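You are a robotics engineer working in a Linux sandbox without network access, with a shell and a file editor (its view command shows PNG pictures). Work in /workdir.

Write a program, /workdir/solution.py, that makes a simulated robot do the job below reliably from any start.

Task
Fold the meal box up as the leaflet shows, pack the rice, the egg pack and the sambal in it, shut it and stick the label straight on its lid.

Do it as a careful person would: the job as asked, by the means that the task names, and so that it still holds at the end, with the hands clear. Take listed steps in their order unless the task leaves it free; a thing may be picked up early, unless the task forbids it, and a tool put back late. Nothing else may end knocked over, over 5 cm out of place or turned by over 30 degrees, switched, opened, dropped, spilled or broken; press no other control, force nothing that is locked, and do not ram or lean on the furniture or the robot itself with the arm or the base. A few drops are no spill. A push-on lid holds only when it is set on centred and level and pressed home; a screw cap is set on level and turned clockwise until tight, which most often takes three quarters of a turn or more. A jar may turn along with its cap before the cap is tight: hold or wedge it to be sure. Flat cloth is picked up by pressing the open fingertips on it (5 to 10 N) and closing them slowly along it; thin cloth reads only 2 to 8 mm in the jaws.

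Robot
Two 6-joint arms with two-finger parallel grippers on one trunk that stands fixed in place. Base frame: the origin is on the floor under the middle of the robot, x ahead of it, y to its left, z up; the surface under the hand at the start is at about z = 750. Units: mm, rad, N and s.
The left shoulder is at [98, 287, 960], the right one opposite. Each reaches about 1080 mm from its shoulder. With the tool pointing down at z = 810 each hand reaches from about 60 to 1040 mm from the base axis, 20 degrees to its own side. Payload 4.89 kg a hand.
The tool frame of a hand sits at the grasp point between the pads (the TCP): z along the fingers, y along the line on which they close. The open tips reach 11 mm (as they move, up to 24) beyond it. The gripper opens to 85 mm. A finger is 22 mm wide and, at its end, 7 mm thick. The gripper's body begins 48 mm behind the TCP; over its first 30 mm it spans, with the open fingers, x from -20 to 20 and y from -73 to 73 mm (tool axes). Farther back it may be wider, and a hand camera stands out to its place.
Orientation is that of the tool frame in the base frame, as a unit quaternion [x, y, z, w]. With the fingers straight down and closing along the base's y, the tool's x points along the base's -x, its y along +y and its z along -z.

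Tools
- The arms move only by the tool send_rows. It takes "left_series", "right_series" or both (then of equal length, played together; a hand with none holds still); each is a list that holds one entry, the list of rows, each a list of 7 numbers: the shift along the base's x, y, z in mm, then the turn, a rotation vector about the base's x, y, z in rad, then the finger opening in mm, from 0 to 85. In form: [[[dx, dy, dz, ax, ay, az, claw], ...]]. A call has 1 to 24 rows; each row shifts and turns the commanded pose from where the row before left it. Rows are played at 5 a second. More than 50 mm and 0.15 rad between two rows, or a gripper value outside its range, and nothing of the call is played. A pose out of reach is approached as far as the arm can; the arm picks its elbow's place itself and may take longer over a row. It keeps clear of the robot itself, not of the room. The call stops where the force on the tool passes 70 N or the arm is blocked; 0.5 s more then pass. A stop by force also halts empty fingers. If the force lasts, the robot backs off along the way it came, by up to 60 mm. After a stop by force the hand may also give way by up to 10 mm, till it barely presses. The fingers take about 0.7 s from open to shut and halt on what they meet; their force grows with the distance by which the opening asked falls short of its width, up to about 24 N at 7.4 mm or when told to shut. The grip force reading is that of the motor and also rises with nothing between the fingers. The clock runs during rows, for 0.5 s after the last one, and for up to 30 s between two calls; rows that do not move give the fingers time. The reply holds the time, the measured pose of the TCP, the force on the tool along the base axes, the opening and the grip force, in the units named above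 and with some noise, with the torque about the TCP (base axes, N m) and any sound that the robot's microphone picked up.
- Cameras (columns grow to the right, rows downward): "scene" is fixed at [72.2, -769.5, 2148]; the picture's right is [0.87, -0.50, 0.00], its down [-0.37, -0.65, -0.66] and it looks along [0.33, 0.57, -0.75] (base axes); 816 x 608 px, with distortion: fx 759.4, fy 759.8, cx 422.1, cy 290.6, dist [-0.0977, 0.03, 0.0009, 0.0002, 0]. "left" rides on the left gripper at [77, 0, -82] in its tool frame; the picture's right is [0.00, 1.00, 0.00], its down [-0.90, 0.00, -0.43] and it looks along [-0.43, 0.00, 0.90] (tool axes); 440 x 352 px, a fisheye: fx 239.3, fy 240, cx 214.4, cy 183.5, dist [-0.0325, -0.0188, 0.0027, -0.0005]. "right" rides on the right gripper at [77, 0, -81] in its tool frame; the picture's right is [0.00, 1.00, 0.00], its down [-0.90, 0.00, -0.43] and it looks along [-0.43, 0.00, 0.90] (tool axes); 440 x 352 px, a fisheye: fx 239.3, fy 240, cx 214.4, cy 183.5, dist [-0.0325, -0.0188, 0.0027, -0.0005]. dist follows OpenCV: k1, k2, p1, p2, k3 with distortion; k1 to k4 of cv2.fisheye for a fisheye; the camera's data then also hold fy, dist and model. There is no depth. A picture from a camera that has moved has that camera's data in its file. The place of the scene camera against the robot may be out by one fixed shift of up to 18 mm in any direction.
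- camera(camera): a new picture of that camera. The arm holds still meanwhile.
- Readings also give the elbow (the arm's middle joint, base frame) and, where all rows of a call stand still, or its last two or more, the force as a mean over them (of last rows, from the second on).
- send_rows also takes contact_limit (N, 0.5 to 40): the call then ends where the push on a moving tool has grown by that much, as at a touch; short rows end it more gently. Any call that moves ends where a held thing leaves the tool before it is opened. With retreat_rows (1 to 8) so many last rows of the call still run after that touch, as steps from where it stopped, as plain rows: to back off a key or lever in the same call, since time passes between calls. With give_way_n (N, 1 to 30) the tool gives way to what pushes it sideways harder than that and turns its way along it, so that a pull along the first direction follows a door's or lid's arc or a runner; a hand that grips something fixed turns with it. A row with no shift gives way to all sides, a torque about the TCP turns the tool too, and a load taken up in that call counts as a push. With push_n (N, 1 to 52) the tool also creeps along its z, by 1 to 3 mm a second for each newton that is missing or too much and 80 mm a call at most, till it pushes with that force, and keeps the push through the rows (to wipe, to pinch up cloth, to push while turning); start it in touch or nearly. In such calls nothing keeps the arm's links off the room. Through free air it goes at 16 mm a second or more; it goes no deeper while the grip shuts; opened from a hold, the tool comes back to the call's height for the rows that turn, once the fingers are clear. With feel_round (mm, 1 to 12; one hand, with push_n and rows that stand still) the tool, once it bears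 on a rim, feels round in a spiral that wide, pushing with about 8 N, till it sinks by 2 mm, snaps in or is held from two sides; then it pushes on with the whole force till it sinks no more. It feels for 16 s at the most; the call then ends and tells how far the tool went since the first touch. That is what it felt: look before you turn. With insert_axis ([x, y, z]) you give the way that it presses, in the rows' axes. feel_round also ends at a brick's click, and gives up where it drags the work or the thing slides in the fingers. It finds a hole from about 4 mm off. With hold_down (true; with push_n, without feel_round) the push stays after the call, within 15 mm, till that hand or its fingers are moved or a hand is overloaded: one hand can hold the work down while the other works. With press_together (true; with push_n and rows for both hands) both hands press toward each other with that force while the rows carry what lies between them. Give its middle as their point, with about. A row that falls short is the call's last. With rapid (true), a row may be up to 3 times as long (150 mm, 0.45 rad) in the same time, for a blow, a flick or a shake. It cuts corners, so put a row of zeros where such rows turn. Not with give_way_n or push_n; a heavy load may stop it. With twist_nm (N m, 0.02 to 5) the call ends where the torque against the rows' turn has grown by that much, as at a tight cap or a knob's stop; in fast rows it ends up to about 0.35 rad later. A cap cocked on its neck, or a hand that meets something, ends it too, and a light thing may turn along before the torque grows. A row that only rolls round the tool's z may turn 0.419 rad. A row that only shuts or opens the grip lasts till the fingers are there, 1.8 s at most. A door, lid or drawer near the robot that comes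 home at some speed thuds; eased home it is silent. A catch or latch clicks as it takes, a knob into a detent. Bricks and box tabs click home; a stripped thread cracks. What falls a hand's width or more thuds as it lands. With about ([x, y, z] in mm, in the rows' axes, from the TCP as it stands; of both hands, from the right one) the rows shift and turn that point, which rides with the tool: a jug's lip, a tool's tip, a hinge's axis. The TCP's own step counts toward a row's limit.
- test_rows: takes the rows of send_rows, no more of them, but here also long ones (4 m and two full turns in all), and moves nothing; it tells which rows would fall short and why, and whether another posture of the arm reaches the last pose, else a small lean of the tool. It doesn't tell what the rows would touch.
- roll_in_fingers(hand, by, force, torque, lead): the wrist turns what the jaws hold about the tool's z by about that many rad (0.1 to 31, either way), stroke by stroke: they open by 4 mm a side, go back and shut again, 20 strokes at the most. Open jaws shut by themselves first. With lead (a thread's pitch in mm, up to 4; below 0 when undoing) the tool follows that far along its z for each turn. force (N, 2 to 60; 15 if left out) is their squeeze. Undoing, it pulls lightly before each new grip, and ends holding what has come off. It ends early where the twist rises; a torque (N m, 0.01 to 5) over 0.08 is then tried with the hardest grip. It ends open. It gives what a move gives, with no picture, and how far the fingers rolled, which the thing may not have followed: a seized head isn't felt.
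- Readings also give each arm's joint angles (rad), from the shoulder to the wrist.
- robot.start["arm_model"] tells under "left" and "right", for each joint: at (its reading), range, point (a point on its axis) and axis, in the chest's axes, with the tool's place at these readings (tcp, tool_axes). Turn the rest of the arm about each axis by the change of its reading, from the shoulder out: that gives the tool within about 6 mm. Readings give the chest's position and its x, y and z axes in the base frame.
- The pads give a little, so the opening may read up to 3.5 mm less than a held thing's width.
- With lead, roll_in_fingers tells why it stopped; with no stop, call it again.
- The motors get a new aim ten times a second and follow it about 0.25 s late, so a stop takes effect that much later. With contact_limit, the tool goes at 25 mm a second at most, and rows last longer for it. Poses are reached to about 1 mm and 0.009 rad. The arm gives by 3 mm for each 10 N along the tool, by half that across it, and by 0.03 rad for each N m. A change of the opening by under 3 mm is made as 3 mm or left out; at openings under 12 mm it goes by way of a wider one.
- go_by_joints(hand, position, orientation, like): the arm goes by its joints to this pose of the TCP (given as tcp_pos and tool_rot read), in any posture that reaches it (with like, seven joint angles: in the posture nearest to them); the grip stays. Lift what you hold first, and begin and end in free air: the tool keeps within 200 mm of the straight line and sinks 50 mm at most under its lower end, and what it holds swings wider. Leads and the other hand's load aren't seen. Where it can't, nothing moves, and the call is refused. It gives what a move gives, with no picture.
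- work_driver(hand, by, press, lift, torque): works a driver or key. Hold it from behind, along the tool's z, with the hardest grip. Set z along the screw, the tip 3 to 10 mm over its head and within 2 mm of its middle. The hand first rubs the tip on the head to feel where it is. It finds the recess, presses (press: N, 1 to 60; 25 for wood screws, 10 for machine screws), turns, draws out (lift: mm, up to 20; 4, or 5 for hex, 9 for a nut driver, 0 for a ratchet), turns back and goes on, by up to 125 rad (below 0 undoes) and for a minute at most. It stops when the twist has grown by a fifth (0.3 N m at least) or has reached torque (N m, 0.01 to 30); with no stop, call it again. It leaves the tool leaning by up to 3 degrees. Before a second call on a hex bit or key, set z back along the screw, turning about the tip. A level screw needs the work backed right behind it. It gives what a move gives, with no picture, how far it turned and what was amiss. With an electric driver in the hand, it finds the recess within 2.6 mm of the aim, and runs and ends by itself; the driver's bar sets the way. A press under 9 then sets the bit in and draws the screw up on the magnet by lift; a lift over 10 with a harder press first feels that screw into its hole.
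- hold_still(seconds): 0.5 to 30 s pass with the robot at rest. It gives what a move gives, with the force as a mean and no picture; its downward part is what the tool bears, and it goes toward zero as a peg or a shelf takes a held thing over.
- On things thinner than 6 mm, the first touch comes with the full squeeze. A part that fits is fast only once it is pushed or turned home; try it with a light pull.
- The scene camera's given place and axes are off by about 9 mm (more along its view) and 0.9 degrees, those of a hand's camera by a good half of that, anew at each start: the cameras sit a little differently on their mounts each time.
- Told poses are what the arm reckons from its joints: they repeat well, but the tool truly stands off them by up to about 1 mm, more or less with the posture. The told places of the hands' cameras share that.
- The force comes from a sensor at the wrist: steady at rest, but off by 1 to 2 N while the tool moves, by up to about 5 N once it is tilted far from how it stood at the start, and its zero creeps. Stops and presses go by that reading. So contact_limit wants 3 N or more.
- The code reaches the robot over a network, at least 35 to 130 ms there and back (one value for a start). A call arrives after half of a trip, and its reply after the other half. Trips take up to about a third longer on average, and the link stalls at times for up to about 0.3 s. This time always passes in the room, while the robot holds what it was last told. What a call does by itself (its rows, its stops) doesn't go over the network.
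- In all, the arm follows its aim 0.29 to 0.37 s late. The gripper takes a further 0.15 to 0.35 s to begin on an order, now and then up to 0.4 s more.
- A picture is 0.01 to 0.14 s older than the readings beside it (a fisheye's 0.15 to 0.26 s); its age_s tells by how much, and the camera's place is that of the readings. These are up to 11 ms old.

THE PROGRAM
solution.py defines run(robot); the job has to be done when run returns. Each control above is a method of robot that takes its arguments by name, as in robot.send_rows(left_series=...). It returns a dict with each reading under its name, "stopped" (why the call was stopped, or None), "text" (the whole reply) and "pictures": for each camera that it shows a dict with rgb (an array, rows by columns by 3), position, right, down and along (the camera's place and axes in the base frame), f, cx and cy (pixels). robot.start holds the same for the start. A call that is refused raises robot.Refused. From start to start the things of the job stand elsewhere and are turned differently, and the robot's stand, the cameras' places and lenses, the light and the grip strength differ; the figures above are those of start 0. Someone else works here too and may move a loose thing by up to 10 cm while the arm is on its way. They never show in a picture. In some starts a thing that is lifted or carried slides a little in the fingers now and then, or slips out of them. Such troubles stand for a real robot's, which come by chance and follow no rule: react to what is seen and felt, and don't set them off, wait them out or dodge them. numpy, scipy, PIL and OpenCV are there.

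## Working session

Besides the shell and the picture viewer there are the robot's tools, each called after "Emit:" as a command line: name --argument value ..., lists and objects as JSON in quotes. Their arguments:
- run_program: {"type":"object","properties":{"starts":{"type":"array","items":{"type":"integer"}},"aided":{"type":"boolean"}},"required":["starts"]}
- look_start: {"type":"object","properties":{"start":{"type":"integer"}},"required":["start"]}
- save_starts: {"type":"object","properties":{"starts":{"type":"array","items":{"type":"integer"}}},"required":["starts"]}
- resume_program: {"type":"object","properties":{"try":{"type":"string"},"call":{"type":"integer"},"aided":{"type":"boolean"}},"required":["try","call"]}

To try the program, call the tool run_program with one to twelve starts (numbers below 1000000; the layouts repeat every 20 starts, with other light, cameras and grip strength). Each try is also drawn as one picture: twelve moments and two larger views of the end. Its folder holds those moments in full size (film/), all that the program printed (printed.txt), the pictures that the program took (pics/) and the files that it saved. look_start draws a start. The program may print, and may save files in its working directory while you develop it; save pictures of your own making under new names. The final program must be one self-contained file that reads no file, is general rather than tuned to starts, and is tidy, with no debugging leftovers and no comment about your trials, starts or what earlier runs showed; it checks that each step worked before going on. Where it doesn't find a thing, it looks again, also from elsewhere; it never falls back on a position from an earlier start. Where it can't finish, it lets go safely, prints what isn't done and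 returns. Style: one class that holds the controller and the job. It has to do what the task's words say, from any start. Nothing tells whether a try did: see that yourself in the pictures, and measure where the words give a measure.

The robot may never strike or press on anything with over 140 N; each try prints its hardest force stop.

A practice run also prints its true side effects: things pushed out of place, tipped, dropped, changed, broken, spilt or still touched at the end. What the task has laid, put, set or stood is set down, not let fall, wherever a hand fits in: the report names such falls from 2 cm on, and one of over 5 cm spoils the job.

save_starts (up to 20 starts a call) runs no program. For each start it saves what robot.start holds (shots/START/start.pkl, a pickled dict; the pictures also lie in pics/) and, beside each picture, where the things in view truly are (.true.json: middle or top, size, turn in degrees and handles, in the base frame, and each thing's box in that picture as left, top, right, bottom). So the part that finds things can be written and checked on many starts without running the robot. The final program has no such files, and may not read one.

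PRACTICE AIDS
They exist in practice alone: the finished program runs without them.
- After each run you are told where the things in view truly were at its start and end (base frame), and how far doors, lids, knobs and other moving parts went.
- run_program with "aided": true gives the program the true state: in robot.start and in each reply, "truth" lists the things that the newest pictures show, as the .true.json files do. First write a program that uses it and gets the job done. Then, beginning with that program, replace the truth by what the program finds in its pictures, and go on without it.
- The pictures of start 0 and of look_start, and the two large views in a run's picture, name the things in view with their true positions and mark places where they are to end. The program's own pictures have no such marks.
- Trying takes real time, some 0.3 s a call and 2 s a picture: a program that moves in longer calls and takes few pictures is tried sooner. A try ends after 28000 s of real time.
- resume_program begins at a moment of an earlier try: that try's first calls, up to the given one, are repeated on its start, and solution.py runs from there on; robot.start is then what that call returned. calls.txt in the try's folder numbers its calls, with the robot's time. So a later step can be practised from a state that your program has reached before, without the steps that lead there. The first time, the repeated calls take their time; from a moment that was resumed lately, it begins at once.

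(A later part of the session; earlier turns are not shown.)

View /workdir/v/a.png

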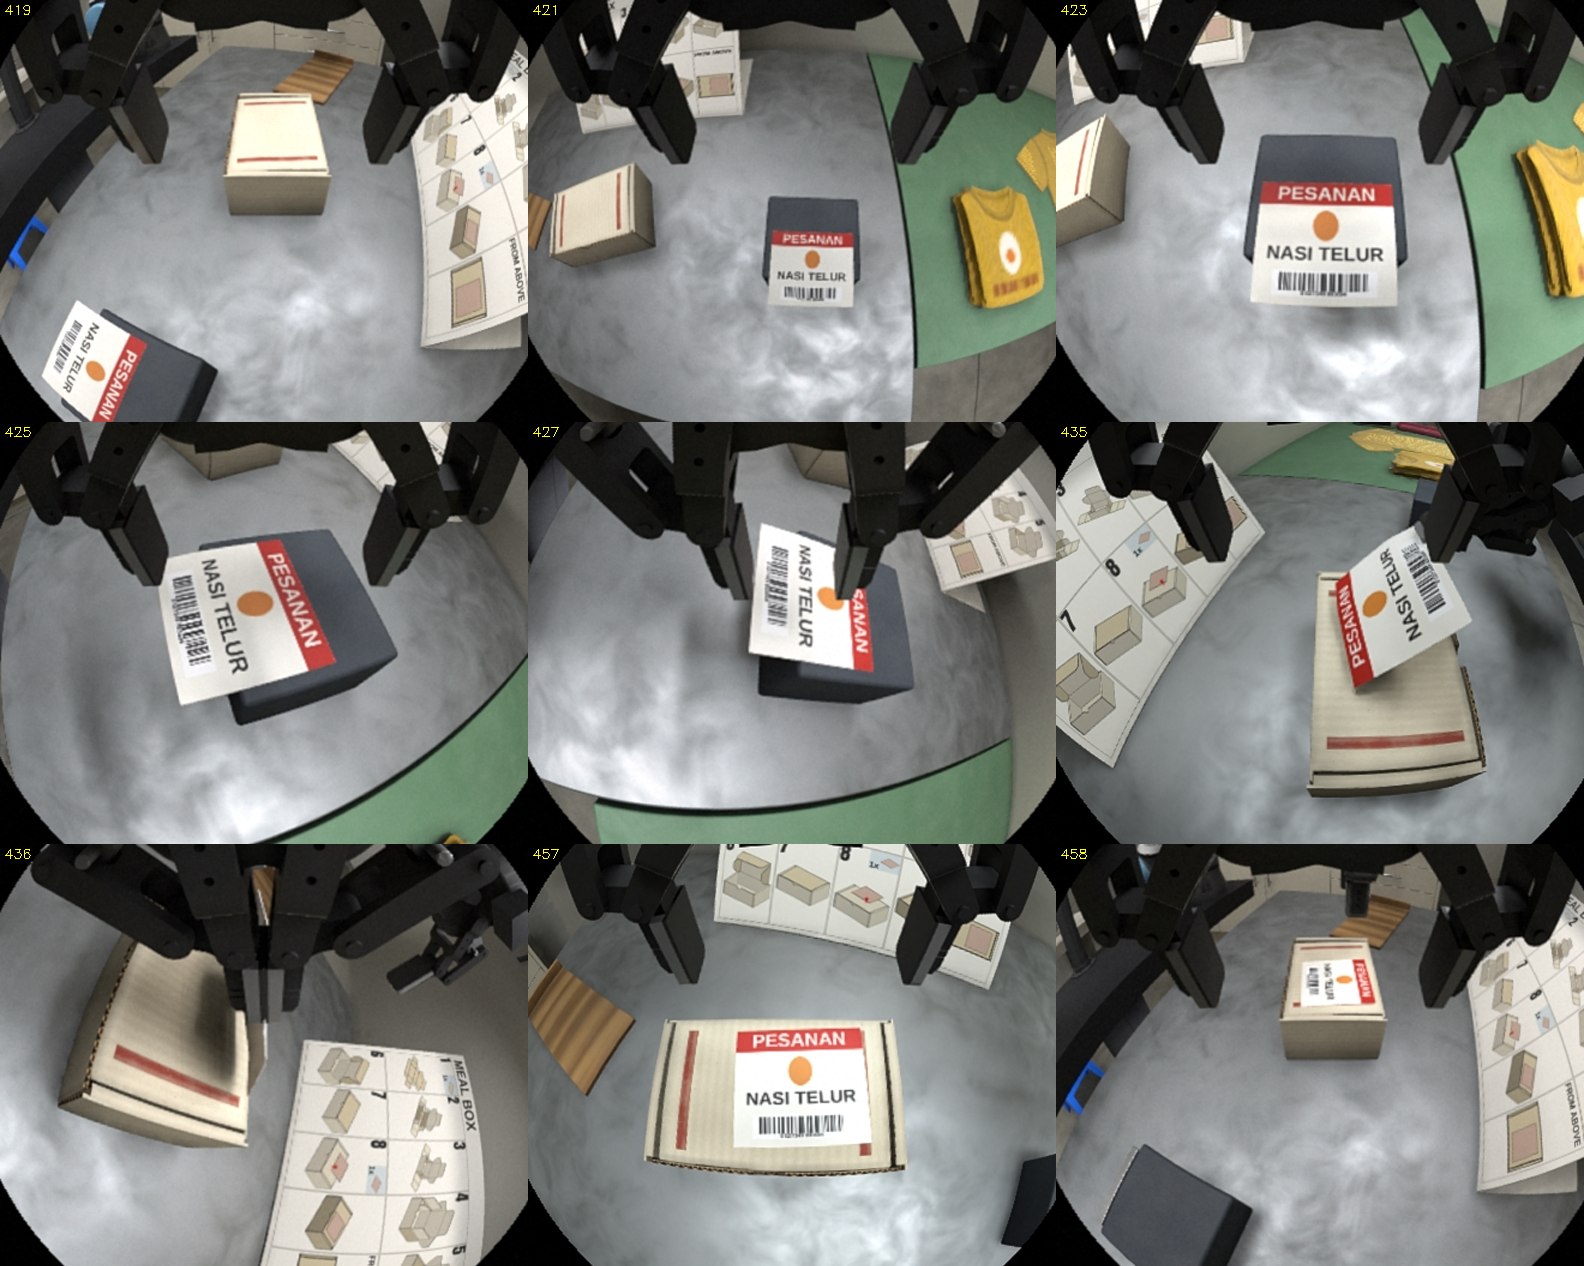

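```bash
cd /workdir; ls; wc job.py dev.py; sed -n 1,330p job.py
```

```text
__pycache__
c1.py
c2.py
c3.py
c4.py
c5.py
c6.py
c7.py
c8.py
c9.py
dev.py
dev_055.py
ds.py
fake.py
job.py
job_022.py
job_029.py
job_040.py
job_044.py
job_046.py
job_052.py
job_054.py
job_055.py
job_056.py
lab.py
lib.py
model.py
pics
plan.py
runs
see.py
see_055.py
shots
sol_steps.py
solution.py
start0
steps.py
t1.py
t2.py
t3.py
t4.py
t5.py
t6.py
t7.py
t8.py
t9.py
tools.py
tp.py
tq.py
v
 1267  8672 68635 job.py
   99   415  5591 dev.py
 1366  9087 74226 total
"""Folds a meal box from its flat blank, packs it, shuts it and sticks its label on.

Lengths are in mm and angles in degrees. The pose of a thing is x, y, z and its turn about the vertical.
The box's frame has its origin on the table under the middle of the base, and its axes ahead (toward the lid), left and up.
A target for a hand is a position, an orientation and an opening.
"""
import re
from functools import partial

import cv2
import numpy as np
from scipy.ndimage import binary_closing, binary_erosion, binary_fill_holes, map_coordinates
from scipy.spatial.transform import Rotation as Rot

LEFT, RIGHT = 1, -1
HAND = {LEFT: 'left', RIGHT: 'right'}
DOWN = np.diag([-1.0, 1.0, -1.0])
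SHOULDER = (60, 420)
PADS = np.array([0, 30, 113])
PAD_LINES = [[(-10.8, 42.5, -12), (-10.8, 42.5, 5)], [(-6, 42.5, 11.4), (6, 42.5, 11.4)], [(9.5, 44, 10.1), (9.5, 48, 10.1)]]
LOOKOUTS = [(500, 310, 1080), (430, 190, 1100), (620, 430, 1050)]

TABLE, BOARD, FEEDER, CARD = 750.0, 8.0, 75.0, 2.6
HALF_U, HALF_V, WALL, LID_TOP = 60.4, 98.4, 73.0, 76.0
LABEL_V, BAND = -20.8, 36.5
PINCH, LAY = 17.0, 36.0
LOCKED = ('outer', 'top', 'inner', 'front ear', 'back ear')
# width in the jaws, lean of the hand toward the robot, place in the box (ahead, side)
FOOD = {'rice': (50, 18, 14, LEFT), 'egg pack': (48, 18, 19, RIGHT), 'sambal': (47, 0, -29, 0)}
# image in which the thing is dark, length and width, heights of its rims, their corner radius, share of them that must show
LOOKS = {'rice': ('not green', (79, 49), (6, 15), 10, 0.4), 'egg pack': ('not red', (70, 48), (1, 20), 3, 0.4),
         'sambal': ('dim', (47, 47), (19, 19), 23.5, 0.68), 'label': ('not red', (100, 17), (0, 0), 0.1, 0.45),
         'hanging label': ('not red', (100, 13), (0, 0), 0.1, 0.2)}

# Plan views in the box's frame of what must stay clear of the board and the feeder.
BODY = [(-135, -150), (-135, 150), (95, 150), (95, -150)]
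FLAT_SIDE = [(-62, 100), (-62, 251), (62, 251), (62, 100)]
EDGE_FINGER = [(-12, 250), (-12, 276), (12, 276), (12, 250)]
WING_FINGER = [(225, 105), (225, 135), (252, 141), (266, 118)]
WING_HAND = [(200, 90), (200, 135), (322, 165), (333, 135), (310, 90)]
EAR_HAND = [(118, 135), (150, 238), (116, 275), (60, 275), (-205, 208), (-130, 125)]
EAR_KNUCKLE = [(122, 135), (114, 258), (25, 256), (-118, 190), (-114, 135)]
SIDE_HAND = [(-24, 190), (-22, 338), (22, 338), (24, 190)]
HOLDER = [(-66, 205), (-66, 256), (66, 256), (66, 205)]
EAR_POSES = [((105, 139, 14), 47, 0), ((25, 133, 40), 52, 0), ((-112, 142, 90), 26, 16), ((-106, 140, 45), 28, 19)]
# working hand, its outline, the other hand's outline, its poses nearest to the shoulder (fingertip, lean sideways, lean toward the robot)
STAGES = {'right ears': (RIGHT, EAR_HAND, FLAT_SIDE, EAR_POSES), 'left ears': (LEFT, EAR_KNUCKLE, HOLDER, EAR_POSES),
          'left side': (LEFT, EDGE_FINGER, BODY, [((0, 255, 8), 22, 0)]), 'right side': (RIGHT, SIDE_HAND, BODY, [((0, 255, 8), 22, 0)]),
          'packing': (RIGHT, EDGE_FINGER, BODY, [((-80, 56, 110), 0, 54)])}


# -------------------------------------------------------------------- geometry
def rot(axis, degrees):
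    return Rot.from_euler(axis, degrees, degrees=True).as_matrix()


def sin(degrees):
    return np.sin(np.radians(degrees))


def cos(degrees):
    return np.cos(np.radians(degrees))


def placed(points, pose):
    """Points of a thing's frame in the base frame."""
    c, s = cos(pose[3]), sin(pose[3])
    return points @ np.array([[c, s, 0], [-s, c, 0], [0, 0, 1]]) + pose[:3]


def tool(turn=0.0, left=0.0, near=0.0):
    """Fingers down, turned about their own axis, the hand leaning to the left and toward the robot."""
    return rot('y', -near) @ rot('x', -left) @ rot('z', turn) @ DOWN


def tip_length(opening):
    """How far the fingertips reach beyond the TCP."""
    return 24 - 57 * (cos(6) - np.sqrt(1 - (opening / 114 - sin(6)) ** 2))


def finger_reach(direction, orientation):
    """How far the shut fingers' end stands out from their tip in a direction."""
    x, y, z = direction @ orientation
    return max(7 * abs(x) + 7 * abs(y) - 4 * z + 4 * np.hypot(x, z), 11 * abs(x) + 13 * abs(y) - 7 * z)


def chain(lengths, bends):
    """Reach and height of the lower free edge of a row of hinged panels."""
    a = np.cumsum(bends)
    return np.dot(lengths, cos(a)) + CARD / 2 * sin(a[-1]), np.dot(lengths, sin(a)) + CARD / 2 * (1 - cos(a[-1]))


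def beside(angle, length, height, lean):
    """Where the shut fingers' tip stands, out from a flap's hinge, when they touch its outside."""
    up = np.arange(0.0, 42)
    half = np.where(up < 7, 3.7 + np.sqrt(3.3 ** 2 - np.maximum(3.3 - up, 0) ** 2), 13)
    x = up * sin(lean) - half * cos(lean)
    z = height + up * cos(lean) + half * sin(lean)
    along = (z - CARD / 2 + CARD / 2 * cos(angle)) / sin(angle)
    face = along * cos(angle) + CARD / 2 * sin(angle)
    return np.max((face - x)[along <= length]), height


def outline(corners, spacing=15.0, side=LEFT):
    """Points along a closed polygon, mirrored for the right side."""
    corners = np.array(corners, float) * [1, side]
    return np.vstack([np.linspace(a, b, int(np.linalg.norm(b - a) / spacing) + 1, endpoint=False)
                      for a, b in zip(corners, np.roll(corners, -1, 0))])


def gap(points, poses, block):
    """Least distance from points of the box's plan to a rectangle (pose, half sizes), for each pose of the box."""
    middle, half = block
    z = np.exp(1j * np.radians(poses[:, 3:])) * (points @ [1, 1j]) + (poses[:, :2] - middle[:2]) @ [[1], [1j]]
    z = z * np.exp(-1j * np.radians(middle[3]))
    x, y = np.abs(z.real) - half[0], np.abs(z.imag) - half[1]
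    return (np.hypot(np.maximum(x, 0), np.maximum(y, 0)) + np.minimum(np.maximum(x, y), 0)).min(1)


def arm_span(side, tip, left, near, poses):
    """Distance from the shoulder to the wrist, with the fingertip at a point of the box, for each pose of the box."""
    fingers, turn = tool(0, left, near)[:, 2], np.exp(1j * np.radians(poses[:, 3] * side))
    wrist = np.array(tip) - 266 * fingers
    flat = poses[:, 0] + 1j * side * poses[:, 1] + turn * complex(*wrist[:2]) - complex(*SHOULDER)
    ahead = np.sqrt(np.maximum(abs(flat) ** 2 - 134 ** 2, 1))
    lean = (turn * complex(*fingers[:2]) * (ahead - 134j) / flat).real
    return abs(ahead + 1j * (wrist[2] - 210) + 100 * (fingers[2] - 1j * lean) / np.hypot(lean, fingers[2]))


# -------------------------------------------------------------------- the blank
def blank():
    """The blank's panels as they lie flat: parent, foot of the crease, outline."""
    def both_sides(corners):
        return corners + [(u, -v) for u, v in corners[::-1]]

    def both_ends(corners):
        return corners + [(-u, v) for u, v in corners[::-1]]

    panels = {'base': (None, None, both_sides([(-HALF_U, HALF_V), (HALF_U, HALF_V)])),
              'front': ('base', (-HALF_U, 0), both_sides([(-122, 4), (-126, 10), (-133.2, 13), (-133.2, 95), (-HALF_U, 95)])),
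              'back': ('base', (HALF_U, 0), both_sides([(HALF_U, 95), (133.5, 95)])),
              'lid': ('back', (133.5, 0), both_sides([(133.5, 87), (251, 87)])),
              'tuck': ('lid', (251, 0), both_sides([(251, 82), (299, 82), (311, 76.5), (317, 62)]))}
    ear = [(63, 95), (130.8, 95), (128.7, 127), (115.7, 150.4), (63, 150.4)]
    for side, hand in HAND.items():
        for name, parent, crease, corners in (
                ('front ear', 'front', 95, [(-u, v) for u, v in ear]), ('back ear', 'back', 95, ear),
                ('wing', 'lid', 86.9, [(134.4, 87), (142.4, 110), (157.8, 129.4), (184, 148.6), (198, 150.4), (220, 150.4), (243.7, 87)]),
                ('outer', 'base', HALF_V, both_ends([(61.6, HALF_V), (61.6, 171.3)])),
                ('top', hand + ' outer', 171.3, both_ends([(57.7, 171.3), (57.7, 178.2)])),
                ('inner', hand + ' top', 178.2, both_ends([(57.4, 178.2), (54.4, 248.2), (45, 248.2), (42.5, 251), (20, 251), (17.5, 248.2)]))):
            panels[f'{hand} {name}'] = parent, (0, side * crease), [(u, side * v) for u, v in corners]
    return panels


PANELS = blank()


def fold(shape, spacing):
    """Points along the rim of each panel, on both faces, in the box's frame; shape holds the creases' angles."""
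    frames, rims = {}, {}
    for name, (parent, crease, corners) in PANELS.items():
        r, t = frames.get(parent, (np.eye(3), np.array([0, 0, CARD / 2])))
        if parent:
            foot = np.array([*crease, 0.0])
            turn = Rot.from_rotvec(np.cross(np.sign(foot), [0, 0, shape.get(name, 0)]), degrees=True).as_matrix()
            r, t = r @ turn, t + r @ (foot - turn @ foot)
        frames[name] = r, t
        rim = outline(corners, spacing) @ r[:, :2].T + t
        rims[name] = np.array([rim - CARD / 2 * r[:, 2], rim + CARD / 2 * r[:, 2]])
    return rims


def firm(shape):
    """The panels whose place is sure, as they lie flat or are locked."""
    def flat(name):
        return name is None or (not shape.get(name) and flat(PANELS[name][0]))

    locked = [hand for hand in HAND.values() if shape.get(hand + ' outer', 0) > 80]
    return ([name for name in PANELS if flat(name)]
            + [f'{hand} {part}' for hand in locked for part in LOCKED]
            + ['front', 'back'] * (len(locked) == 2) + ['lid', 'tuck', 'left wing', 'right wing'] * (shape.get('lid', 0) > 85))


def prism(length, width, low, high, corner):
    """Rims of a block with rounded corners."""
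    angles = np.add.outer([0, 90, 180, 270], np.linspace(5, 85, 5)).ravel()
    ring = np.stack([cos(angles), sin(angles)], 1)
    rim = outline(corner * ring + np.sign(ring) * [length / 2 - corner, width / 2 - corner], 5)
    return {'block': np.array([np.insert(rim, 2, z, axis=1) for z in (low, high)])}


# -------------------------------------------------------------------- pictures
def project(view, points, mount=None):
    """Pixels of points; mount is the camera's shift, and its turn about the pads, from its told place."""
    mount = view['mount'] if mount is None else mount
    p = ((points - view['position']) @ view['axes'] - PADS - mount[:3]) @ Rot.from_rotvec(mount[3:], degrees=True).as_matrix() + PADS
    radius = np.hypot(p[..., :1], p[..., 1:2]) + 1e-9
    angle = np.arctan2(radius, p[..., 2:])
    bent = angle * (1 + np.polyval([*view['dist'][::-1], 0], np.minimum(angle, 1.2) ** 2))
    return p[..., :2] / radius * bent * [view['f'], view['fy']] + [view['cx'], view['cy']]


def sample(image, pixels):
    return map_coordinates(image, [pixels[..., 1], pixels[..., 0]], order=1, output=float)


def paint(view, polygons, scale=1):
    mask = np.zeros(np.array(view['free'].shape) // scale, np.uint8)
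    for pixels in polygons:
        cv2.fillPoly(mask, [np.int32(((pixels + 0.5) / scale - 0.5) * 16)], 1, shift=4)
    return mask


def hand_balls(opening):
    """Balls (x, y, z, radius) in the tool frame that cover a hand's fingers, and its body."""
    half = opening / 2
    knots = np.array([(half + 5, 8, 13), (half + 7, 40, 15), (half + 17, 55, 20), (np.interp(opening, [0, 85], [38, 52]), 88, 27)])
    finger = np.vstack([np.linspace(a, b, 6) for a, b in zip(knots, knots[1:])])
    fingers = [(0, side * y, tip_length(opening) - up, radius) for side in HAND for y, up, radius in finger]
    body = [(0, 0, -z, 48) for z in range(95, 300, 30)] + [(80, 0, -100, 34)]
    return np.array(fingers + [(0, y, -72, 24) for y in (-20, 0, 20)]), np.array(body)


def table_tint(rgb):
    """The picture's colour of the grey table, which is the least yellow of its large areas."""
    pixels = cv2.blur(rgb.astype(np.float32), (5, 5)).reshape(-1, 3)
    pixels = pixels[(pixels.min(1) > 70) & (pixels.max(1) < 230)]
    warmth = np.log(pixels[:, 0] / pixels[:, 2])
    counts, bins = np.histogram(warmth, np.arange(-0.4, 0.6, 0.02))
    first = np.argmax(counts > 0.25 * counts.max())
    grey = pixels[abs(warmth - bins[first + np.argmax(counts[first:first + 3])] - 0.01) < 0.03].mean(0)
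    return grey / grey.mean()


def make_view(picture, side, hands, tint, mount):
    """A picture with the images that tell the things apart, and the mask of what the hands leave free."""
    view = dict(picture, side=side, hand=hands[side][:2], mount=mount, axes=np.array([picture[k] for k in ('right', 'down', 'along')]).T)
    raw = cv2.GaussianBlur(picture['rgb'].astype(np.float32), (0, 0), 0.7)
    view['colour'] = colour = (raw / tint + 3).astype(np.float32)
    red, green, blue = np.log(colour).transpose(2, 0, 1)
    limit = np.interp(raw[..., :2].mean(2), [40, 140, 210, 235, 255], [0.15, 0.09, 0.075, 0.045, -0.04])
    view['table'] = np.clip(0.5 + (limit - red + blue) / 0.09, 0, 1)
    for key, excess in (('not green', (green - red - 0.15) / 0.24), ('not red', (red - 2 * green + blue - 0.25) / 0.4)):
        view[key] = np.clip(0.5 - excess, 0, 1) * ~binary_erosion(binary_fill_holes(binary_closing(excess > 0, iterations=2)))
    view['dim'] = -2 * blue
    view['free'] = free = np.zeros(red.shape, np.uint8)
    cv2.circle(free, (int(view['cx']), int(view['cy'])), int(0.95 * view['f']), 1, -1)
    for hand, (position, axes, opening) in hands.items():
        fingers, body = hand_balls(opening)
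        balls = fingers if hand == side else np.vstack([fingers, body])
        middles = position + balls[:, :3] @ axes.T
        radii = view['f'] * np.arcsin(np.minimum(balls[:, 3] / np.linalg.norm(middles - view['position'], axis=1), 1))
        for pixel, radius in zip(project(view, middles), radii):
            cv2.circle(free, tuple(map(int, pixel)), int(radius), 0, -1)
    view['coarse'] = {k: cv2.resize(view['table'] * free, None, fx=1 / k, fy=1 / k, interpolation=cv2.INTER_AREA) for k in (2, 4)}
    return view


def pad_view(view):
    """The view in the frame of its own hand."""
    position, axes = view['hand']
    return dict(view, position=(view['position'] - position) @ axes, axes=axes.T @ view['axes'],
                free=np.ones_like(view['free']), light=np.log(view['colour'].sum(2)) / 0.8)


def pad_edges(view, pose):
    """Points on the outline of the open pads in their own camera, and the outward steps there."""
    lines = np.array([np.linspace(a, b, 10) * [1, side, 1] for side in HAND for a, b in PAD_LINES])
    along = np.gradient(project(view, placed(lines, pose)), axis=1)
    steps = along[..., ::-1] * [1, -1] / np.linalg.norm(along, axis=2, keepdims=True) * np.sign(lines[..., 1:2])
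    return lines.reshape(-1, 3), steps.reshape(-1, 2)


def silhouette(rims, sure, view, pose):
    """Points of the sure parts on a thing's outline in a picture, and the outward steps there (a pixel or a millimetre)."""
    pixels = {name: project(view, placed(rim, pose)) for name, rim in rims.items()}
    cover = paint(view, [face for name in sure for face in pixels[name]])
    cover |= cv2.dilate(paint(view, [face for name in rims if name not in sure for face in pixels[name]]), np.ones((9, 9)))
    clear = view['free'] * (1 - cover)
    found = []
    for name in sure:
        points, ahead = (rims[name] + np.roll(rims[name], -1, 1)) / 2, np.roll(pixels[name], -1, 1)
        along, faces = (ahead - pixels[name]).mean(0), (ahead + pixels[name]) / 2
        length = np.linalg.norm(along, axis=1, keepdims=True) + 1e-9
        stretch = np.maximum(view['f'] / np.linalg.norm(placed(points[0], pose) - view['position'], axis=1, keepdims=True), 1)
        for way in (1, -1):
            step = way * along[:, ::-1] * [1, -1] / length * stretch
            outer = np.argmax((faces * step).sum(2), 0), np.arange(len(step))
            keep = np.min([sample(image, faces[outer] + k * step) for image, k in ((clear, 2.5), (clear, 5), (view['free'], -4))], 0) > 0.7
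            found.append(np.hstack([points[outer], step])[keep & (length[:, 0] > 1.5)])
    found = np.vstack(found)
    return found[:, :3], found[:, 3:]


def find_edges(view, outside, pixels, steps, reach):
    """Where the image named outside rises along each outward step, and whether it does."""
    offsets = np.arange(-reach - 4, reach + 4.1, 0.5)
    line = pixels[:, None] + offsets[:, None] * steps[:, None]
    kernel = np.array([[-1] * 6 + [-0.6, -0.3, 0, 0.3, 0.6] + [1] * 6]) / 6.9
    rise = cv2.filter2D(sample(view[outside], line), -1, kernel)[:, 8:-8]
    best = np.arange(len(pixels)), np.argmax(rise * (1 - 0.3 * (offsets[8:-8] / reach) ** 2), 1)
    edges = line[:, 8:-8][best]
    seen = (rise[best] > 0.45) & (sample(view['free'], edges + 3 * steps) * sample(view['free'], edges - 3 * steps) > 0.9)
    offsets = np.arange(-2.5, 2.6, 0.25)
    line = edges[:, None] + offsets[:, None] * steps[:, None]
    slope = sum(np.gradient(sample(view['colour'][..., k], line), axis=1) ** 2 for k in range(3)) * np.hanning(len(offsets)) + 1e-12
    return edges + steps * (slope @ offsets / slope.sum(1))[:, None], seen


def track(views, outside, edge_points, pose, spread, reaches):
    """Fits a pose to the edges in the pictures and, if spread has twelve more entries, also the cameras' mounts.

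    Returns the pose, the share of the outline that was found, and how far the pose may be off.
    """
    mounts = {view['side']: view['mount'] for view in views}
    x = np.concatenate([pose] + [mounts.get(side, np.zeros(6)) for side in HAND])
    basis = np.eye(16)[np.flatnonzero(spread)] * np.pad(spread, (0, 16 - len(spread)))
    change = np.zeros(len(basis))
    for reach in reaches:
        slopes, misses, seen = [], [], []
        for view in views:
            points, steps = edge_points(view, x[:4])
            if len(points) == 0:
                continue
            mount = slice(4, 10) if view['side'] == LEFT else slice(10, 16)
            pixels = [project(view, placed(points, y[:4]), y[mount]) for y in (x, *(x + basis / 100))]
            edges, found = find_edges(view, outside, pixels[0], steps, reach)
            across = steps / (steps ** 2).sum(1, keepdims=True)
            slopes.append(100 * ((pixels[1:] - pixels[0]) * across).sum(2).T)
```

```bash
cd /workdir; sed -n 330,760p job.py
```

```text
            slopes.append(100 * ((pixels[1:] - pixels[0]) * across).sum(2).T)
            misses.append(((edges - pixels[0]) * across).sum(1))
            seen.append(found)
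        if not seen:
            return pose, 0.0, np.inf
        slopes, misses, seen = np.vstack(slopes), np.concatenate(misses), np.concatenate(seen)
        step = np.zeros(len(basis))
        for width in (reach, reach / 2, reach / 3, reach / 4, reach / 4):
            weights = seen / (1 + ((misses - slopes @ step) / width) ** 2) ** 2 / 4
            step = np.linalg.solve(slopes.T * weights @ slopes + np.eye(len(basis)), slopes.T * weights @ misses - change)
        change, x = change + step, x + step @ basis
        for side, mount in mounts.items():
            mount[:] = x[4:10] if side == LEFT else x[10:]
    fits = seen & (abs(misses - slopes @ step) < 1.6)
    found, whole = (slopes.T * k @ slopes / 4 + np.eye(len(basis)) for k in (fits, 1))
    doubt = np.sqrt(np.diag(basis.T @ np.linalg.inv(found) @ basis))
    return x[:4], np.linalg.eigvals(np.linalg.solve(whole, found)).real.min(), np.max(doubt[:4] * [1, 1, 0, 2])


def contrast(views, rims, pose, scale):
    """How much table shows just outside the box's outline, less what shows inside it."""
    points = placed(np.vstack([rim.mean(0) for rim in rims.values()]), pose)
    ends = np.cumsum([rim.shape[1] for rim in rims.values()])
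    total = 0.0
    for view in views:
        mask = paint(view, np.split(project(view, points), ends[:-1]), scale)
        total += (view['coarse'][scale] * (cv2.dilate(mask, np.ones((5, 5))) - 2.0 * mask)).sum()
    return total


def search(views, rims, pose, reach):
    """The likeliest poses of the box within reach of a pose."""
    def best(middle, ranges, steps, count):
        grid = np.meshgrid(*(np.arange(-(r // s), r // s + 1) * s for r, s in zip(ranges, steps)))
        poses = middle + np.insert(np.stack(grid, -1).reshape(-1, 3), 2, 0, axis=1)
        return poses[np.argsort([-contrast(views, rims, p, 4) for p in poses])[:count]]

    coarse = np.array([24.0, 24.0, 9.0])
    found = best(pose, (reach, reach, 45), coarse, 5)
    for k in (2, 3, 5):
        found = [best(p, coarse / k, coarse / k, 1)[0] for p in found]
    return sorted(found, key=lambda p: -contrast(views, rims, p, 4))


def spots(view, outside, middle, reach, size, turns):
    """Poses of the likeliest dark patches of this length and width on a level plane."""
    steps = np.arange(-reach, reach, 3.0)
    grid = middle + np.stack(np.meshgrid(steps, steps, 0), -1)[:, :, 0]
    pixels = project(view, grid)
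    seen = np.float32(sample(view['free'], pixels) > 0.5)
    value = seen * np.float32(sample(view[outside], pixels))
    span = 3 * np.arange(-(size[0] // 5) - 5, size[0] // 5 + 6)
    scores = []
    for turn in turns:
        z = (span + 1j * span[:, None]) * np.exp(-1j * np.radians(turn))
        out = np.maximum(abs(z.real) - size[0] / 2, abs(z.imag) - size[1] / 2) if size[0] > size[1] else abs(z) - size[0] / 2
        means = []
        for area in (out < -1, (out > 2) & (out < 14)):
            total, share = (cv2.filter2D(image, -1, np.float32(area / area.sum()), borderType=cv2.BORDER_CONSTANT) for image in (value, seen))
            means.append(np.where(share > 0.6, total / np.maximum(share, 0.6), np.nan))
        scores.append(np.nan_to_num(means[1] - means[0]))
    best = np.max(scores, 0)
    peaks = sorted(map(tuple, np.argwhere((best > 0.25) & (best == cv2.dilate(best, np.ones((15, 15)))))), key=lambda k: -best[k])
    return [np.array([*grid[k], turns[np.argmax([score[k] for score in scores])]]) for k in peaks[:6]]


def recognise(views, name, middle, reach, turns=range(0, 180, 6)):
    """The pose of a food, or of the label's red band, on the level of middle and within reach of it; None if it does not show."""
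    outside, size, heights, corner, least = LOOKS[name]
    edge_points, oblong = partial(silhouette, prism(*size, *heights, corner), ['block']), size[0] > size[1]
    for pose in spots(views[0], outside, middle + [0, 0, np.mean(heights)], reach, size, turns if oblong else [0]):
        pose[2] = middle[2]
        pose, support, doubt = track(views, outside, edge_points, pose, [10, 10, 0, 8 * oblong], (8, 4, 3))
        if support > least and doubt < 7:
            return pose
    return None


class Job:
    """The controller and the job. A step that goes wrong raises RuntimeError and is done again."""

    def __init__(self, robot):
        self.robot, self.state = robot, robot.start
        self.troubles = (RuntimeError, robot.Refused)
        self.aim = {s: self.pose(s) for s in HAND}
        self.grip = {s: self.opening(s) for s in HAND}
        self.mounts = {s: np.zeros(6) for s in HAND}
        self.tints = {s: [] for s in HAND}
        self.views, self.shape, self.taken, self.clicks = [], {}, set(), 0
        self.box = np.array([520.0, 20.0, TABLE, 0.0])
        self.board = self.feeder = self.feeder_foot = self.nearest_x = None

    # ---------------------------------------------------------------- moving
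    @property
    def origin(self):
        return np.array([*self.box[:2], TABLE])

    @property
    def axes(self):
        return rot('z', self.box[3])

    def read(self, side, what):
        return np.array(self.state[f'{HAND[side]}_{what}'], float)

    def pose(self, side):
        return self.read(side, 'tcp_pos'), Rot.from_quat(self.read(side, 'tool_rot')).as_matrix()

    def opening(self, side):
        return float(np.clip(self.read(side, 'gripper_width'), 0, 85))

    def tip(self, side):
        """The measured place of the fingertips in the box's frame."""
        p, r = self.pose(side)
        return (p + r[:, 2] * tip_length(self.grip[side]) - self.origin) @ self.axes

    def at(self, point, orientation, opening=0.0, across=0.0):
        """The target that puts the fingertips, or a point across from them, at a point of the box's frame."""
        r = self.axes @ orientation
        return self.origin + self.axes @ np.array(point, float) - r @ [0, across, tip_length(opening)], r, opening

    def shifted(self, target, shift):
        return (target[0] + self.axes @ np.array(shift, float), *target[1:])

    def by(self, side, shift, opening=None):
        return self.shifted((*self.aim[side], self.grip[side] if opening is None else opening), shift)

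    def overlook(self, side):
        return self.at([-10, 240 * side, 230], tool(-90 * side, left=15 * side), 85)

    def send(self, rows, **options):
        self.state = self.robot.send_rows(**{HAND[s] + '_series': [r] for s, r in rows.items()}, **options)
        self.clicks += self.state['text'].count('click')
        return self.state['stopped']

    def rows(self, side, way, step, turn):
        """The rows that take a hand through a list of targets, each of which may name its own step, and the targets after each row."""
        (p0, r0), rows, targets = self.aim[side], [], []
        if Rot.from_matrix(way[0][1] @ r0.T).magnitude() > 2.3:
            way = [((p0 + way[0][0]) / 2, DOWN, way[0][2])] + way
        for p, r, opening, *pace in way:
            d, w = p - p0, Rot.from_matrix(r @ r0.T).as_rotvec()
            n = int(max(1, np.ceil(np.linalg.norm(d) / (pace[0] if pace else step)), np.ceil(np.linalg.norm(w) / turn)))
            rows += [[*map(float, d / n), *map(float, w / n), float(opening)]] * n
            targets += [(p0 + d * k / n, Rot.from_rotvec(w * k / n).as_matrix() @ r0, opening) for k in range(1, n + 1)]
            p0, r0 = p, r
        return rows, targets

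    def move(self, ways, step=48.0, turn=0.145, rest=0, **options):
        """Takes the hands through their lists of targets; tells whether a touch ended that early."""
        plans = {s: self.rows(s, way, step, turn) for s, way in ways.items()}
        count = max(len(rows) for rows, _ in plans.values()) + rest
        padded = {s: rows + [[0.0] * 6 + rows[-1][6:]] * (count - len(rows)) for s, (rows, _) in plans.items()}
        for first in range(0, count, 24):
            stopped = self.send({s: rows[first:first + 24] for s, rows in padded.items()}, **options)
            row = stopped and re.search(r'row (\d+)', self.state['text'])
            done = first + (int(row[1]) if row else 24)
            remaining = {s: targets[min(done, len(targets)) - 1:] for s, (_, targets) in plans.items()}
            shortfall = max(self.settle(s, targets[0], stopped) for s, targets in remaining.items())
            if stopped and 'left the tool' in stopped:
                return self.move(remaining, rest=rest, **options)
            if stopped and 'as much as was asked' in stopped:
                return True
            if stopped or shortfall > 25:
                raise RuntimeError(stopped or 'a pose is out of reach')
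        return False

    def settle(self, side, target, stopped):
        """Keeps the record of a hand's commanded pose true; returns how far the hand is from its target."""
        shortfall = np.linalg.norm(target[0] - self.pose(side)[0])
        adrift = shortfall > (2.2 if np.linalg.norm(self.read(side, 'force')) < 4 else 25)
        self.aim[side], self.grip[side] = self.pose(side) if stopped or adrift else target[:2], target[2]
        return shortfall

    def push(self, side, direction, force, rows=8, **options):
        self.send({side: [[0.0] * 6 + [float(self.grip[side])]] * rows}, push_n=force,
                  insert_axis=[float(x) for x in self.axes @ direction], **options)
        self.aim[side] = self.pose(side)

    def withdraw(self, side, shift, opening=None):
        self.move({side: [self.by(side, shift, opening)]}, rest=1)
        self.aim[side] = self.pose(side)

    def let_go(self, side):
        self.withdraw(side, [0, 0, 22], min(self.grip[side] + 4, 85) if self.grip[side] else 0)

    def wait(self, seconds):
        self.state = self.robot.hold_still(seconds=seconds)

    def note(self, text):
        pass

    def stand_clear(self):
        """Draws each hand back along its fingers, up and sideways, from wherever a step has left it."""
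        for side in sorted(HAND, key=lambda s: -self.tip(s)[2]):
            (p, r), (_, v, z) = self.pose(side), self.tip(side)
            opening = 50 if z > 180 else self.opening(side)
            back = self.shifted((p - 60 * r[:, 2], r, opening), [0, 0, 10])
            up = self.shifted(back, [0, 0, max(130 - z + 60 * r[2, 2], 0)])
            self.aim[side] = p, r
            for way in ([(p, r, opening), back], [up, self.shifted(up, [0, side * max(215 - v * side, 0), 0])]):
                try:
                    self.move({side: way}, step=20, rest=1)
                except self.troubles as trouble:
                    print(f'While drawing back: {trouble}')

    # ---------------------------------------------------------------- looking
    def look(self, *sides):
        hands = {s: (*self.pose(s), self.opening(s)) for s in HAND}
        self.views = []
        for side in sides or HAND:
            picture = self.robot.camera(camera=HAND[side])['pictures'][HAND[side]]
            if len(self.tints[side]) < 5:
                self.tints[side].append(table_tint(picture['rgb']))
            give = [0, 0, 0.09 * max(self.read(side, 'force')[2] - 3, 0)]
            picture = dict(picture, position=np.add(picture['position'], give))
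            self.views.append(make_view(picture, side, hands, np.median(self.tints[side], 0), self.mounts[side]))
        return self.views

    def fit(self, views, guess, spread=(15, 15, 0, 5), reaches=(12, 6, 3, 3)):
        return track(views, 'table', partial(silhouette, fold(self.shape, 6), firm(self.shape)), guess, spread, reaches)[:2]

    def locate(self, reach=120):
        """Finds the box in new pictures; returns how far its edges are from where they were taken to be, or None if it does not show."""
        pose, support = self.fit(self.look(), self.box)
        if support < 0.5:
            for guess in search(self.views, fold(self.shape, 40), self.box, reach)[:2]:
                other = self.fit(self.views, guess)
                if other[1] > max(support + 0.15, 0.45):
                    pose, support = other
        self.note(f'L{support:.2f}')
        if support < 0.33:
            return None
        shift, self.box = np.linalg.norm((pose - self.box) * [1, 1, 0, 2]), pose
        return shift

    def lookouts(self, *sides):
        """Takes the hands to one high place after another."""
        for place in LOOKOUTS:
            self.move({s: [(np.multiply(place, [1, s, 1]), DOWN, 85)] for s in sides}, rest=1)
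            yield place

    def hunt(self, side, name, height):
        """The pose of a thing at about this height over the table, on a hand's half of it."""
        for _ in self.lookouts(side):
            pose = recognise(self.look(side), name, np.array([620, 280 * side, self.box[2] + height]), 330)
            if pose is not None:
                return pose
        raise RuntimeError(f'the {name} is not to be seen')

    def stand_off(self):
        """Takes both hands to their places beside the box, and finds it."""
        for _ in range(3):
            self.move({s: [self.overlook(s)] for s in HAND})
            shift = self.locate()
            if shift is not None and shift < 30:
                return
            if shift is None and all(self.locate(240) is None for _ in self.lookouts(*HAND)):
                break
        raise RuntimeError('the box is not to be seen')

    def gauge(self, panel):
        """Measures a crease's angle in the last pictures; where they leave it open, the expected angle stands."""
        expected = self.shape.get(panel, 0)
        self.note(f'G{panel}')
        return max(np.arange(-25, 101, 2.5), key=lambda angle: contrast(self.views, fold({**self.shape, panel: angle}, 40), self.box, 2)
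                   - 0.3 * abs(angle - expected))

    def approach(self, hover):
        """Takes the hands to their places over the box, and follows if it has been moved meanwhile."""
        self.move(hover())
        for _ in range(3):
            if (self.locate() or 0) < 8:
                return
            self.move({s: way[-1:] for s, way in hover().items()})
        raise RuntimeError('the box does not stay in its place')

    def hold(self, side, force):
        """Presses the box on the table, and makes sure that it is where the hand expected it."""
        self.push(side, [0, 0, -1], force, hold_down=True)
        self.note('held')
        if (self.locate() or 0) > 16:
            raise RuntimeError('the box has been moved')

    def survey(self):
        """Finds the blank and learns from it how the cameras sit on the hands; finds the board and the feeder."""
        self.look()
        for _ in self.lookouts(*HAND):
            self.box = search(self.look(), fold({}, 40), np.array([520, 20, TABLE, 0]), 240)[0]
            if self.calibrate():
                break
        else:
            raise RuntimeError('the blank is not to be seen')
        self.nearest_x = self.box[0] - 25
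        rice, egg = (self.hunt(LEFT, name, BOARD) for name in ('rice', 'egg pack'))
        self.board = np.array([*(egg + 0.05 * (egg - rice))[:3], egg[3] + 90]), (138, 62)
        label = self.label_pose(self.hunt(RIGHT, 'label', FEEDER))
        self.feeder, self.feeder_foot = ((np.append(placed([ahead, 0, 0], label), label[3]), (half, 60)) for ahead, half in ((25, 71), (41, 55)))
        self.note('surveyed')

    def calibrate(self):
        """Fits the cameras' mounts to their own pads and to the blank; tells whether all pictures agree."""
        views = []
        for side in HAND:
            self.mounts[side][:] = 0
            self.move({-side: [self.at([0, -330 * side, 280], tool(60 * side), 85)]})
            for point, r in (([90, 20, 330], tool(-10 * side)), ([60, 70, 230], tool(-90 * side)),
                             ([30, 150, 130], tool(-75 * side, left=35 * side)), ([-20, 60, 130], tool(0, near=25))):
                self.move({side: [self.at(np.multiply(point, [1, side, 1]), r, 85)]}, rest=1)
                views += self.look(side)
        self.move({s: [self.overlook(s)] for s in HAND})
        track([pad_view(v) for v in views], 'light', pad_edges, np.zeros(4), [0] * 4 + [5, 5, 8, 0, 0, 0] * 2, (24, 12, 6, 3, 3))
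        self.box, _ = self.fit(views, self.box, [30, 30, 1, 10] + [0.4, 0.4, 0.8, 0.5, 0.5, 0.5] * 2, (16, 10, 5, 3, 3))
        supports = [self.fit([view], self.box, (8, 8, 0, 3), (3,))[1] for view in views]
        self.note(f'calibrated {np.round(supports, 2).tolist()}')
        return min(supports) > 0.2

    @staticmethod
    def label_pose(band):
        """The pose of the label's middle, turned toward its red band, which lies on the side away from the robot."""
        pose = np.array([*band[:3], band[3] % 180 - 90])
        return np.append(placed([-BAND, 0, 0], pose), pose[3])

    # ---------------------------------------------------------------- making room
    def wing_trouble(self, side):
        """How far a hand lacks room or reach at its wing of the flat lid."""
        room = min(gap(outline(hand, side=side), self.box[None], block)[0] for hand, block in ((WING_FINGER, self.board), (WING_HAND, self.feeder)))
        way = np.linalg.norm(placed([290, 125 * side, 0], self.box)[:2] - np.multiply(SHOULDER, [1, side]))
        return 3 * max(8 - room, 0) + max(way - 800, 0) / 5

    def turn_blank(self):
        """Pushes the left side flap toward the robot, which swings the lid away from the feeder."""
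        start, r = np.array([76, 205, 0]), tool(-90)
        self.approach(lambda: {LEFT: [self.at(start + [0, 0, 110], r)]})
        self.move({LEFT: [self.at(start + [0, 0, 3], r)]}, rest=1)
        self.push(LEFT, [0, 0, -1], 3, rows=6)
        self.move({LEFT: [self.by(LEFT, [-75, 0, 0])]}, step=6, rest=1, push_n=3)
        self.aim[LEFT] = self.pose(LEFT)
        self.move({LEFT: [self.by(LEFT, [8, 0, 3]), self.by(LEFT, [10, 0, 80])]})
        self.stand_off()
        self.note('blank turned')

    def best_place(self, stage):
        """The way to a place for the box where the given stage, and if possible the later ones, can be done."""
        grid = np.meshgrid(self.nearest_x + np.arange(0, 171, 10), np.arange(-160, 221, 10), self.box[2], np.arange(-30, 31, 5))
        poses = np.vstack([self.box, np.stack(grid, -1).reshape(-1, 4)])
        x, y, _, turn = poses.T
        cost = (np.maximum(520 - x, 0) / 15) ** 2 + (np.maximum(x - 620, 0) / 30) ** 2 + (np.maximum(abs(y) - 50, 0) / 40) ** 2 + (turn / 7) ** 2
        cost += np.abs(poses - self.box) @ [0.005, 0.005, 0, 0.02] + 7 * (np.arange(len(poses)) > 0)
        blocks = {LEFT: self.board, RIGHT: self.feeder}

        def crowding(points, block):
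            return (np.maximum(24 - gap(points, poses, block), 0) / 3) ** 2

        for name in list(STAGES)[list(STAGES).index(stage):]:
            side, hand, holder, tight = STAGES[name]
            cramp = (np.maximum(195 - np.min([arm_span(side, *pose, poses) for pose in tight], 0), 0) / 5) ** 2
            cost += (1 if name == stage else 0.03) * (cramp + crowding(outline(hand, side=side), blocks[side])
                                                      + crowding(outline(holder, side=-side), blocks[-side]))
        lying = np.vstack([outline(BODY)] + [outline(FLAT_SIDE, side=s) for s in HAND if self.shape.get(HAND[s] + ' outer', 0) < 80])
        cost += crowding(lying, self.board) + crowding(lying, self.feeder_foot)
        for i in np.argsort(cost):
            if i == 0:
                return []
            for detour in (0, 30, 60, 90):
                half = (self.box + poses[i]) / 2
                half[0] = max(half[0] - detour, self.nearest_x)
                way = np.vstack([np.linspace(self.box, half, 7), np.linspace(half, poses[i], 7)])
                gaps = [gap(lying, way, block) for block in (self.board, self.feeder_foot)]
                if all(g.min() >= min(g[0], 15) - 2 for g in gaps):
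                    return [half, poses[i]]

    def make_room(self, stage):
        """Slides the box by its upright tuck flap to where the hands have room for a stage of the work."""
        r = tool(90, near=-4)
        for _ in range(2):
            places = self.best_place(stage)
            if not places:
                return
            ahead = max(HALF_U + 240 * cos(self.gauge('back')) - 5, 79)
            self.approach(lambda: {RIGHT: [self.at([70, -190, 290], r, 85), self.at([ahead + 5, 0, 290], r, 85)]})
            self.move({RIGHT: [self.at([ahead, 0, 228], r, 85)]})
            self.move({RIGHT: [self.at([79, 0, 215], r)]}, rest=4)
            self.note('tuck held')
            way = []
            for place in places:
                self.box = place
                way.append(self.at([79, 0, 215], r))
            self.move({RIGHT: way, LEFT: [self.overlook(LEFT)]}, step=15, turn=0.06, rest=1)
            self.leave_tuck(RIGHT)
            self.stand_off()
            self.note('slid')
            if np.linalg.norm((self.box - places[-1]) * [1, 1, 0, 2]) < 14:
                return

    def leave_tuck(self, side):
        self.move({side: [self.by(side, [0, 0, 2], 60)]}, rest=1)
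        self.move({side: [self.by(side, [3, 0, 65]), self.by(side, [-10, 195 * side, 65])]})

    # ---------------------------------------------------------------- folding
    def catch_edge(self, side, inward, force):
        """Lands the shut fingers beside a flat flap and presses them against its cut edge."""
        if self.move({side: [self.by(side, [0, 0, -7.5])]}, step=0.7, contact_limit=3):
            self.push(side, [0, 0, -1], 4, rows=5)
        else:
            self.move({side: [self.by(side, [0, 0, 3])]})
        self.note('landed')
        self.push(side, inward, force, rows=9)
        self.note('edge')

    def hold_base(self, side, hover, r):
        """One hand presses the base on the table while the other one waits over its start."""
        lean = tool(-90 * side, left=30 * side)
        self.approach(lambda: {side: [self.at([-22, 70 * side, 110], lean, 30)], -side: [self.at(hover, r)]})
        self.move({side: [self.at([-22, 0, 10], lean, 30)]})
        self.hold(side, 32)

    def hold_flat_side(self, side):
        r = tool(-90 * side, left=3 * side)
        self.approach(lambda: {side: [self.at([-25, 225 * side, 110], r, 80)]})
        self.move({side: [self.at([0, 228 * side, 8], r, 80)]})
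        self.hold(side, 28)

    def release(self, holder):
        self.let_go(holder)
        self.move({s: [self.by(s, [0, 20 * s, 80])] for s in HAND})

    def behind_lid(self, side, angle, radius=176, sideways=120, lead=0.0):
        """The target that touches the lid's outside when the back wall stands at this angle."""
        lean = np.interp(angle, [30, 70], [10, 0])
        x, z = beside(angle, radius, radius * sin(angle) - np.interp(angle, [30, 90], [28, 22]) * sin(max(angle, 90)), lean)
        return self.at([HALF_U + x - lead, sideways * side, z], tool(-90 * side, left=side * np.interp(sideways, [114, 120], [0, 12]), near=-lean))
```

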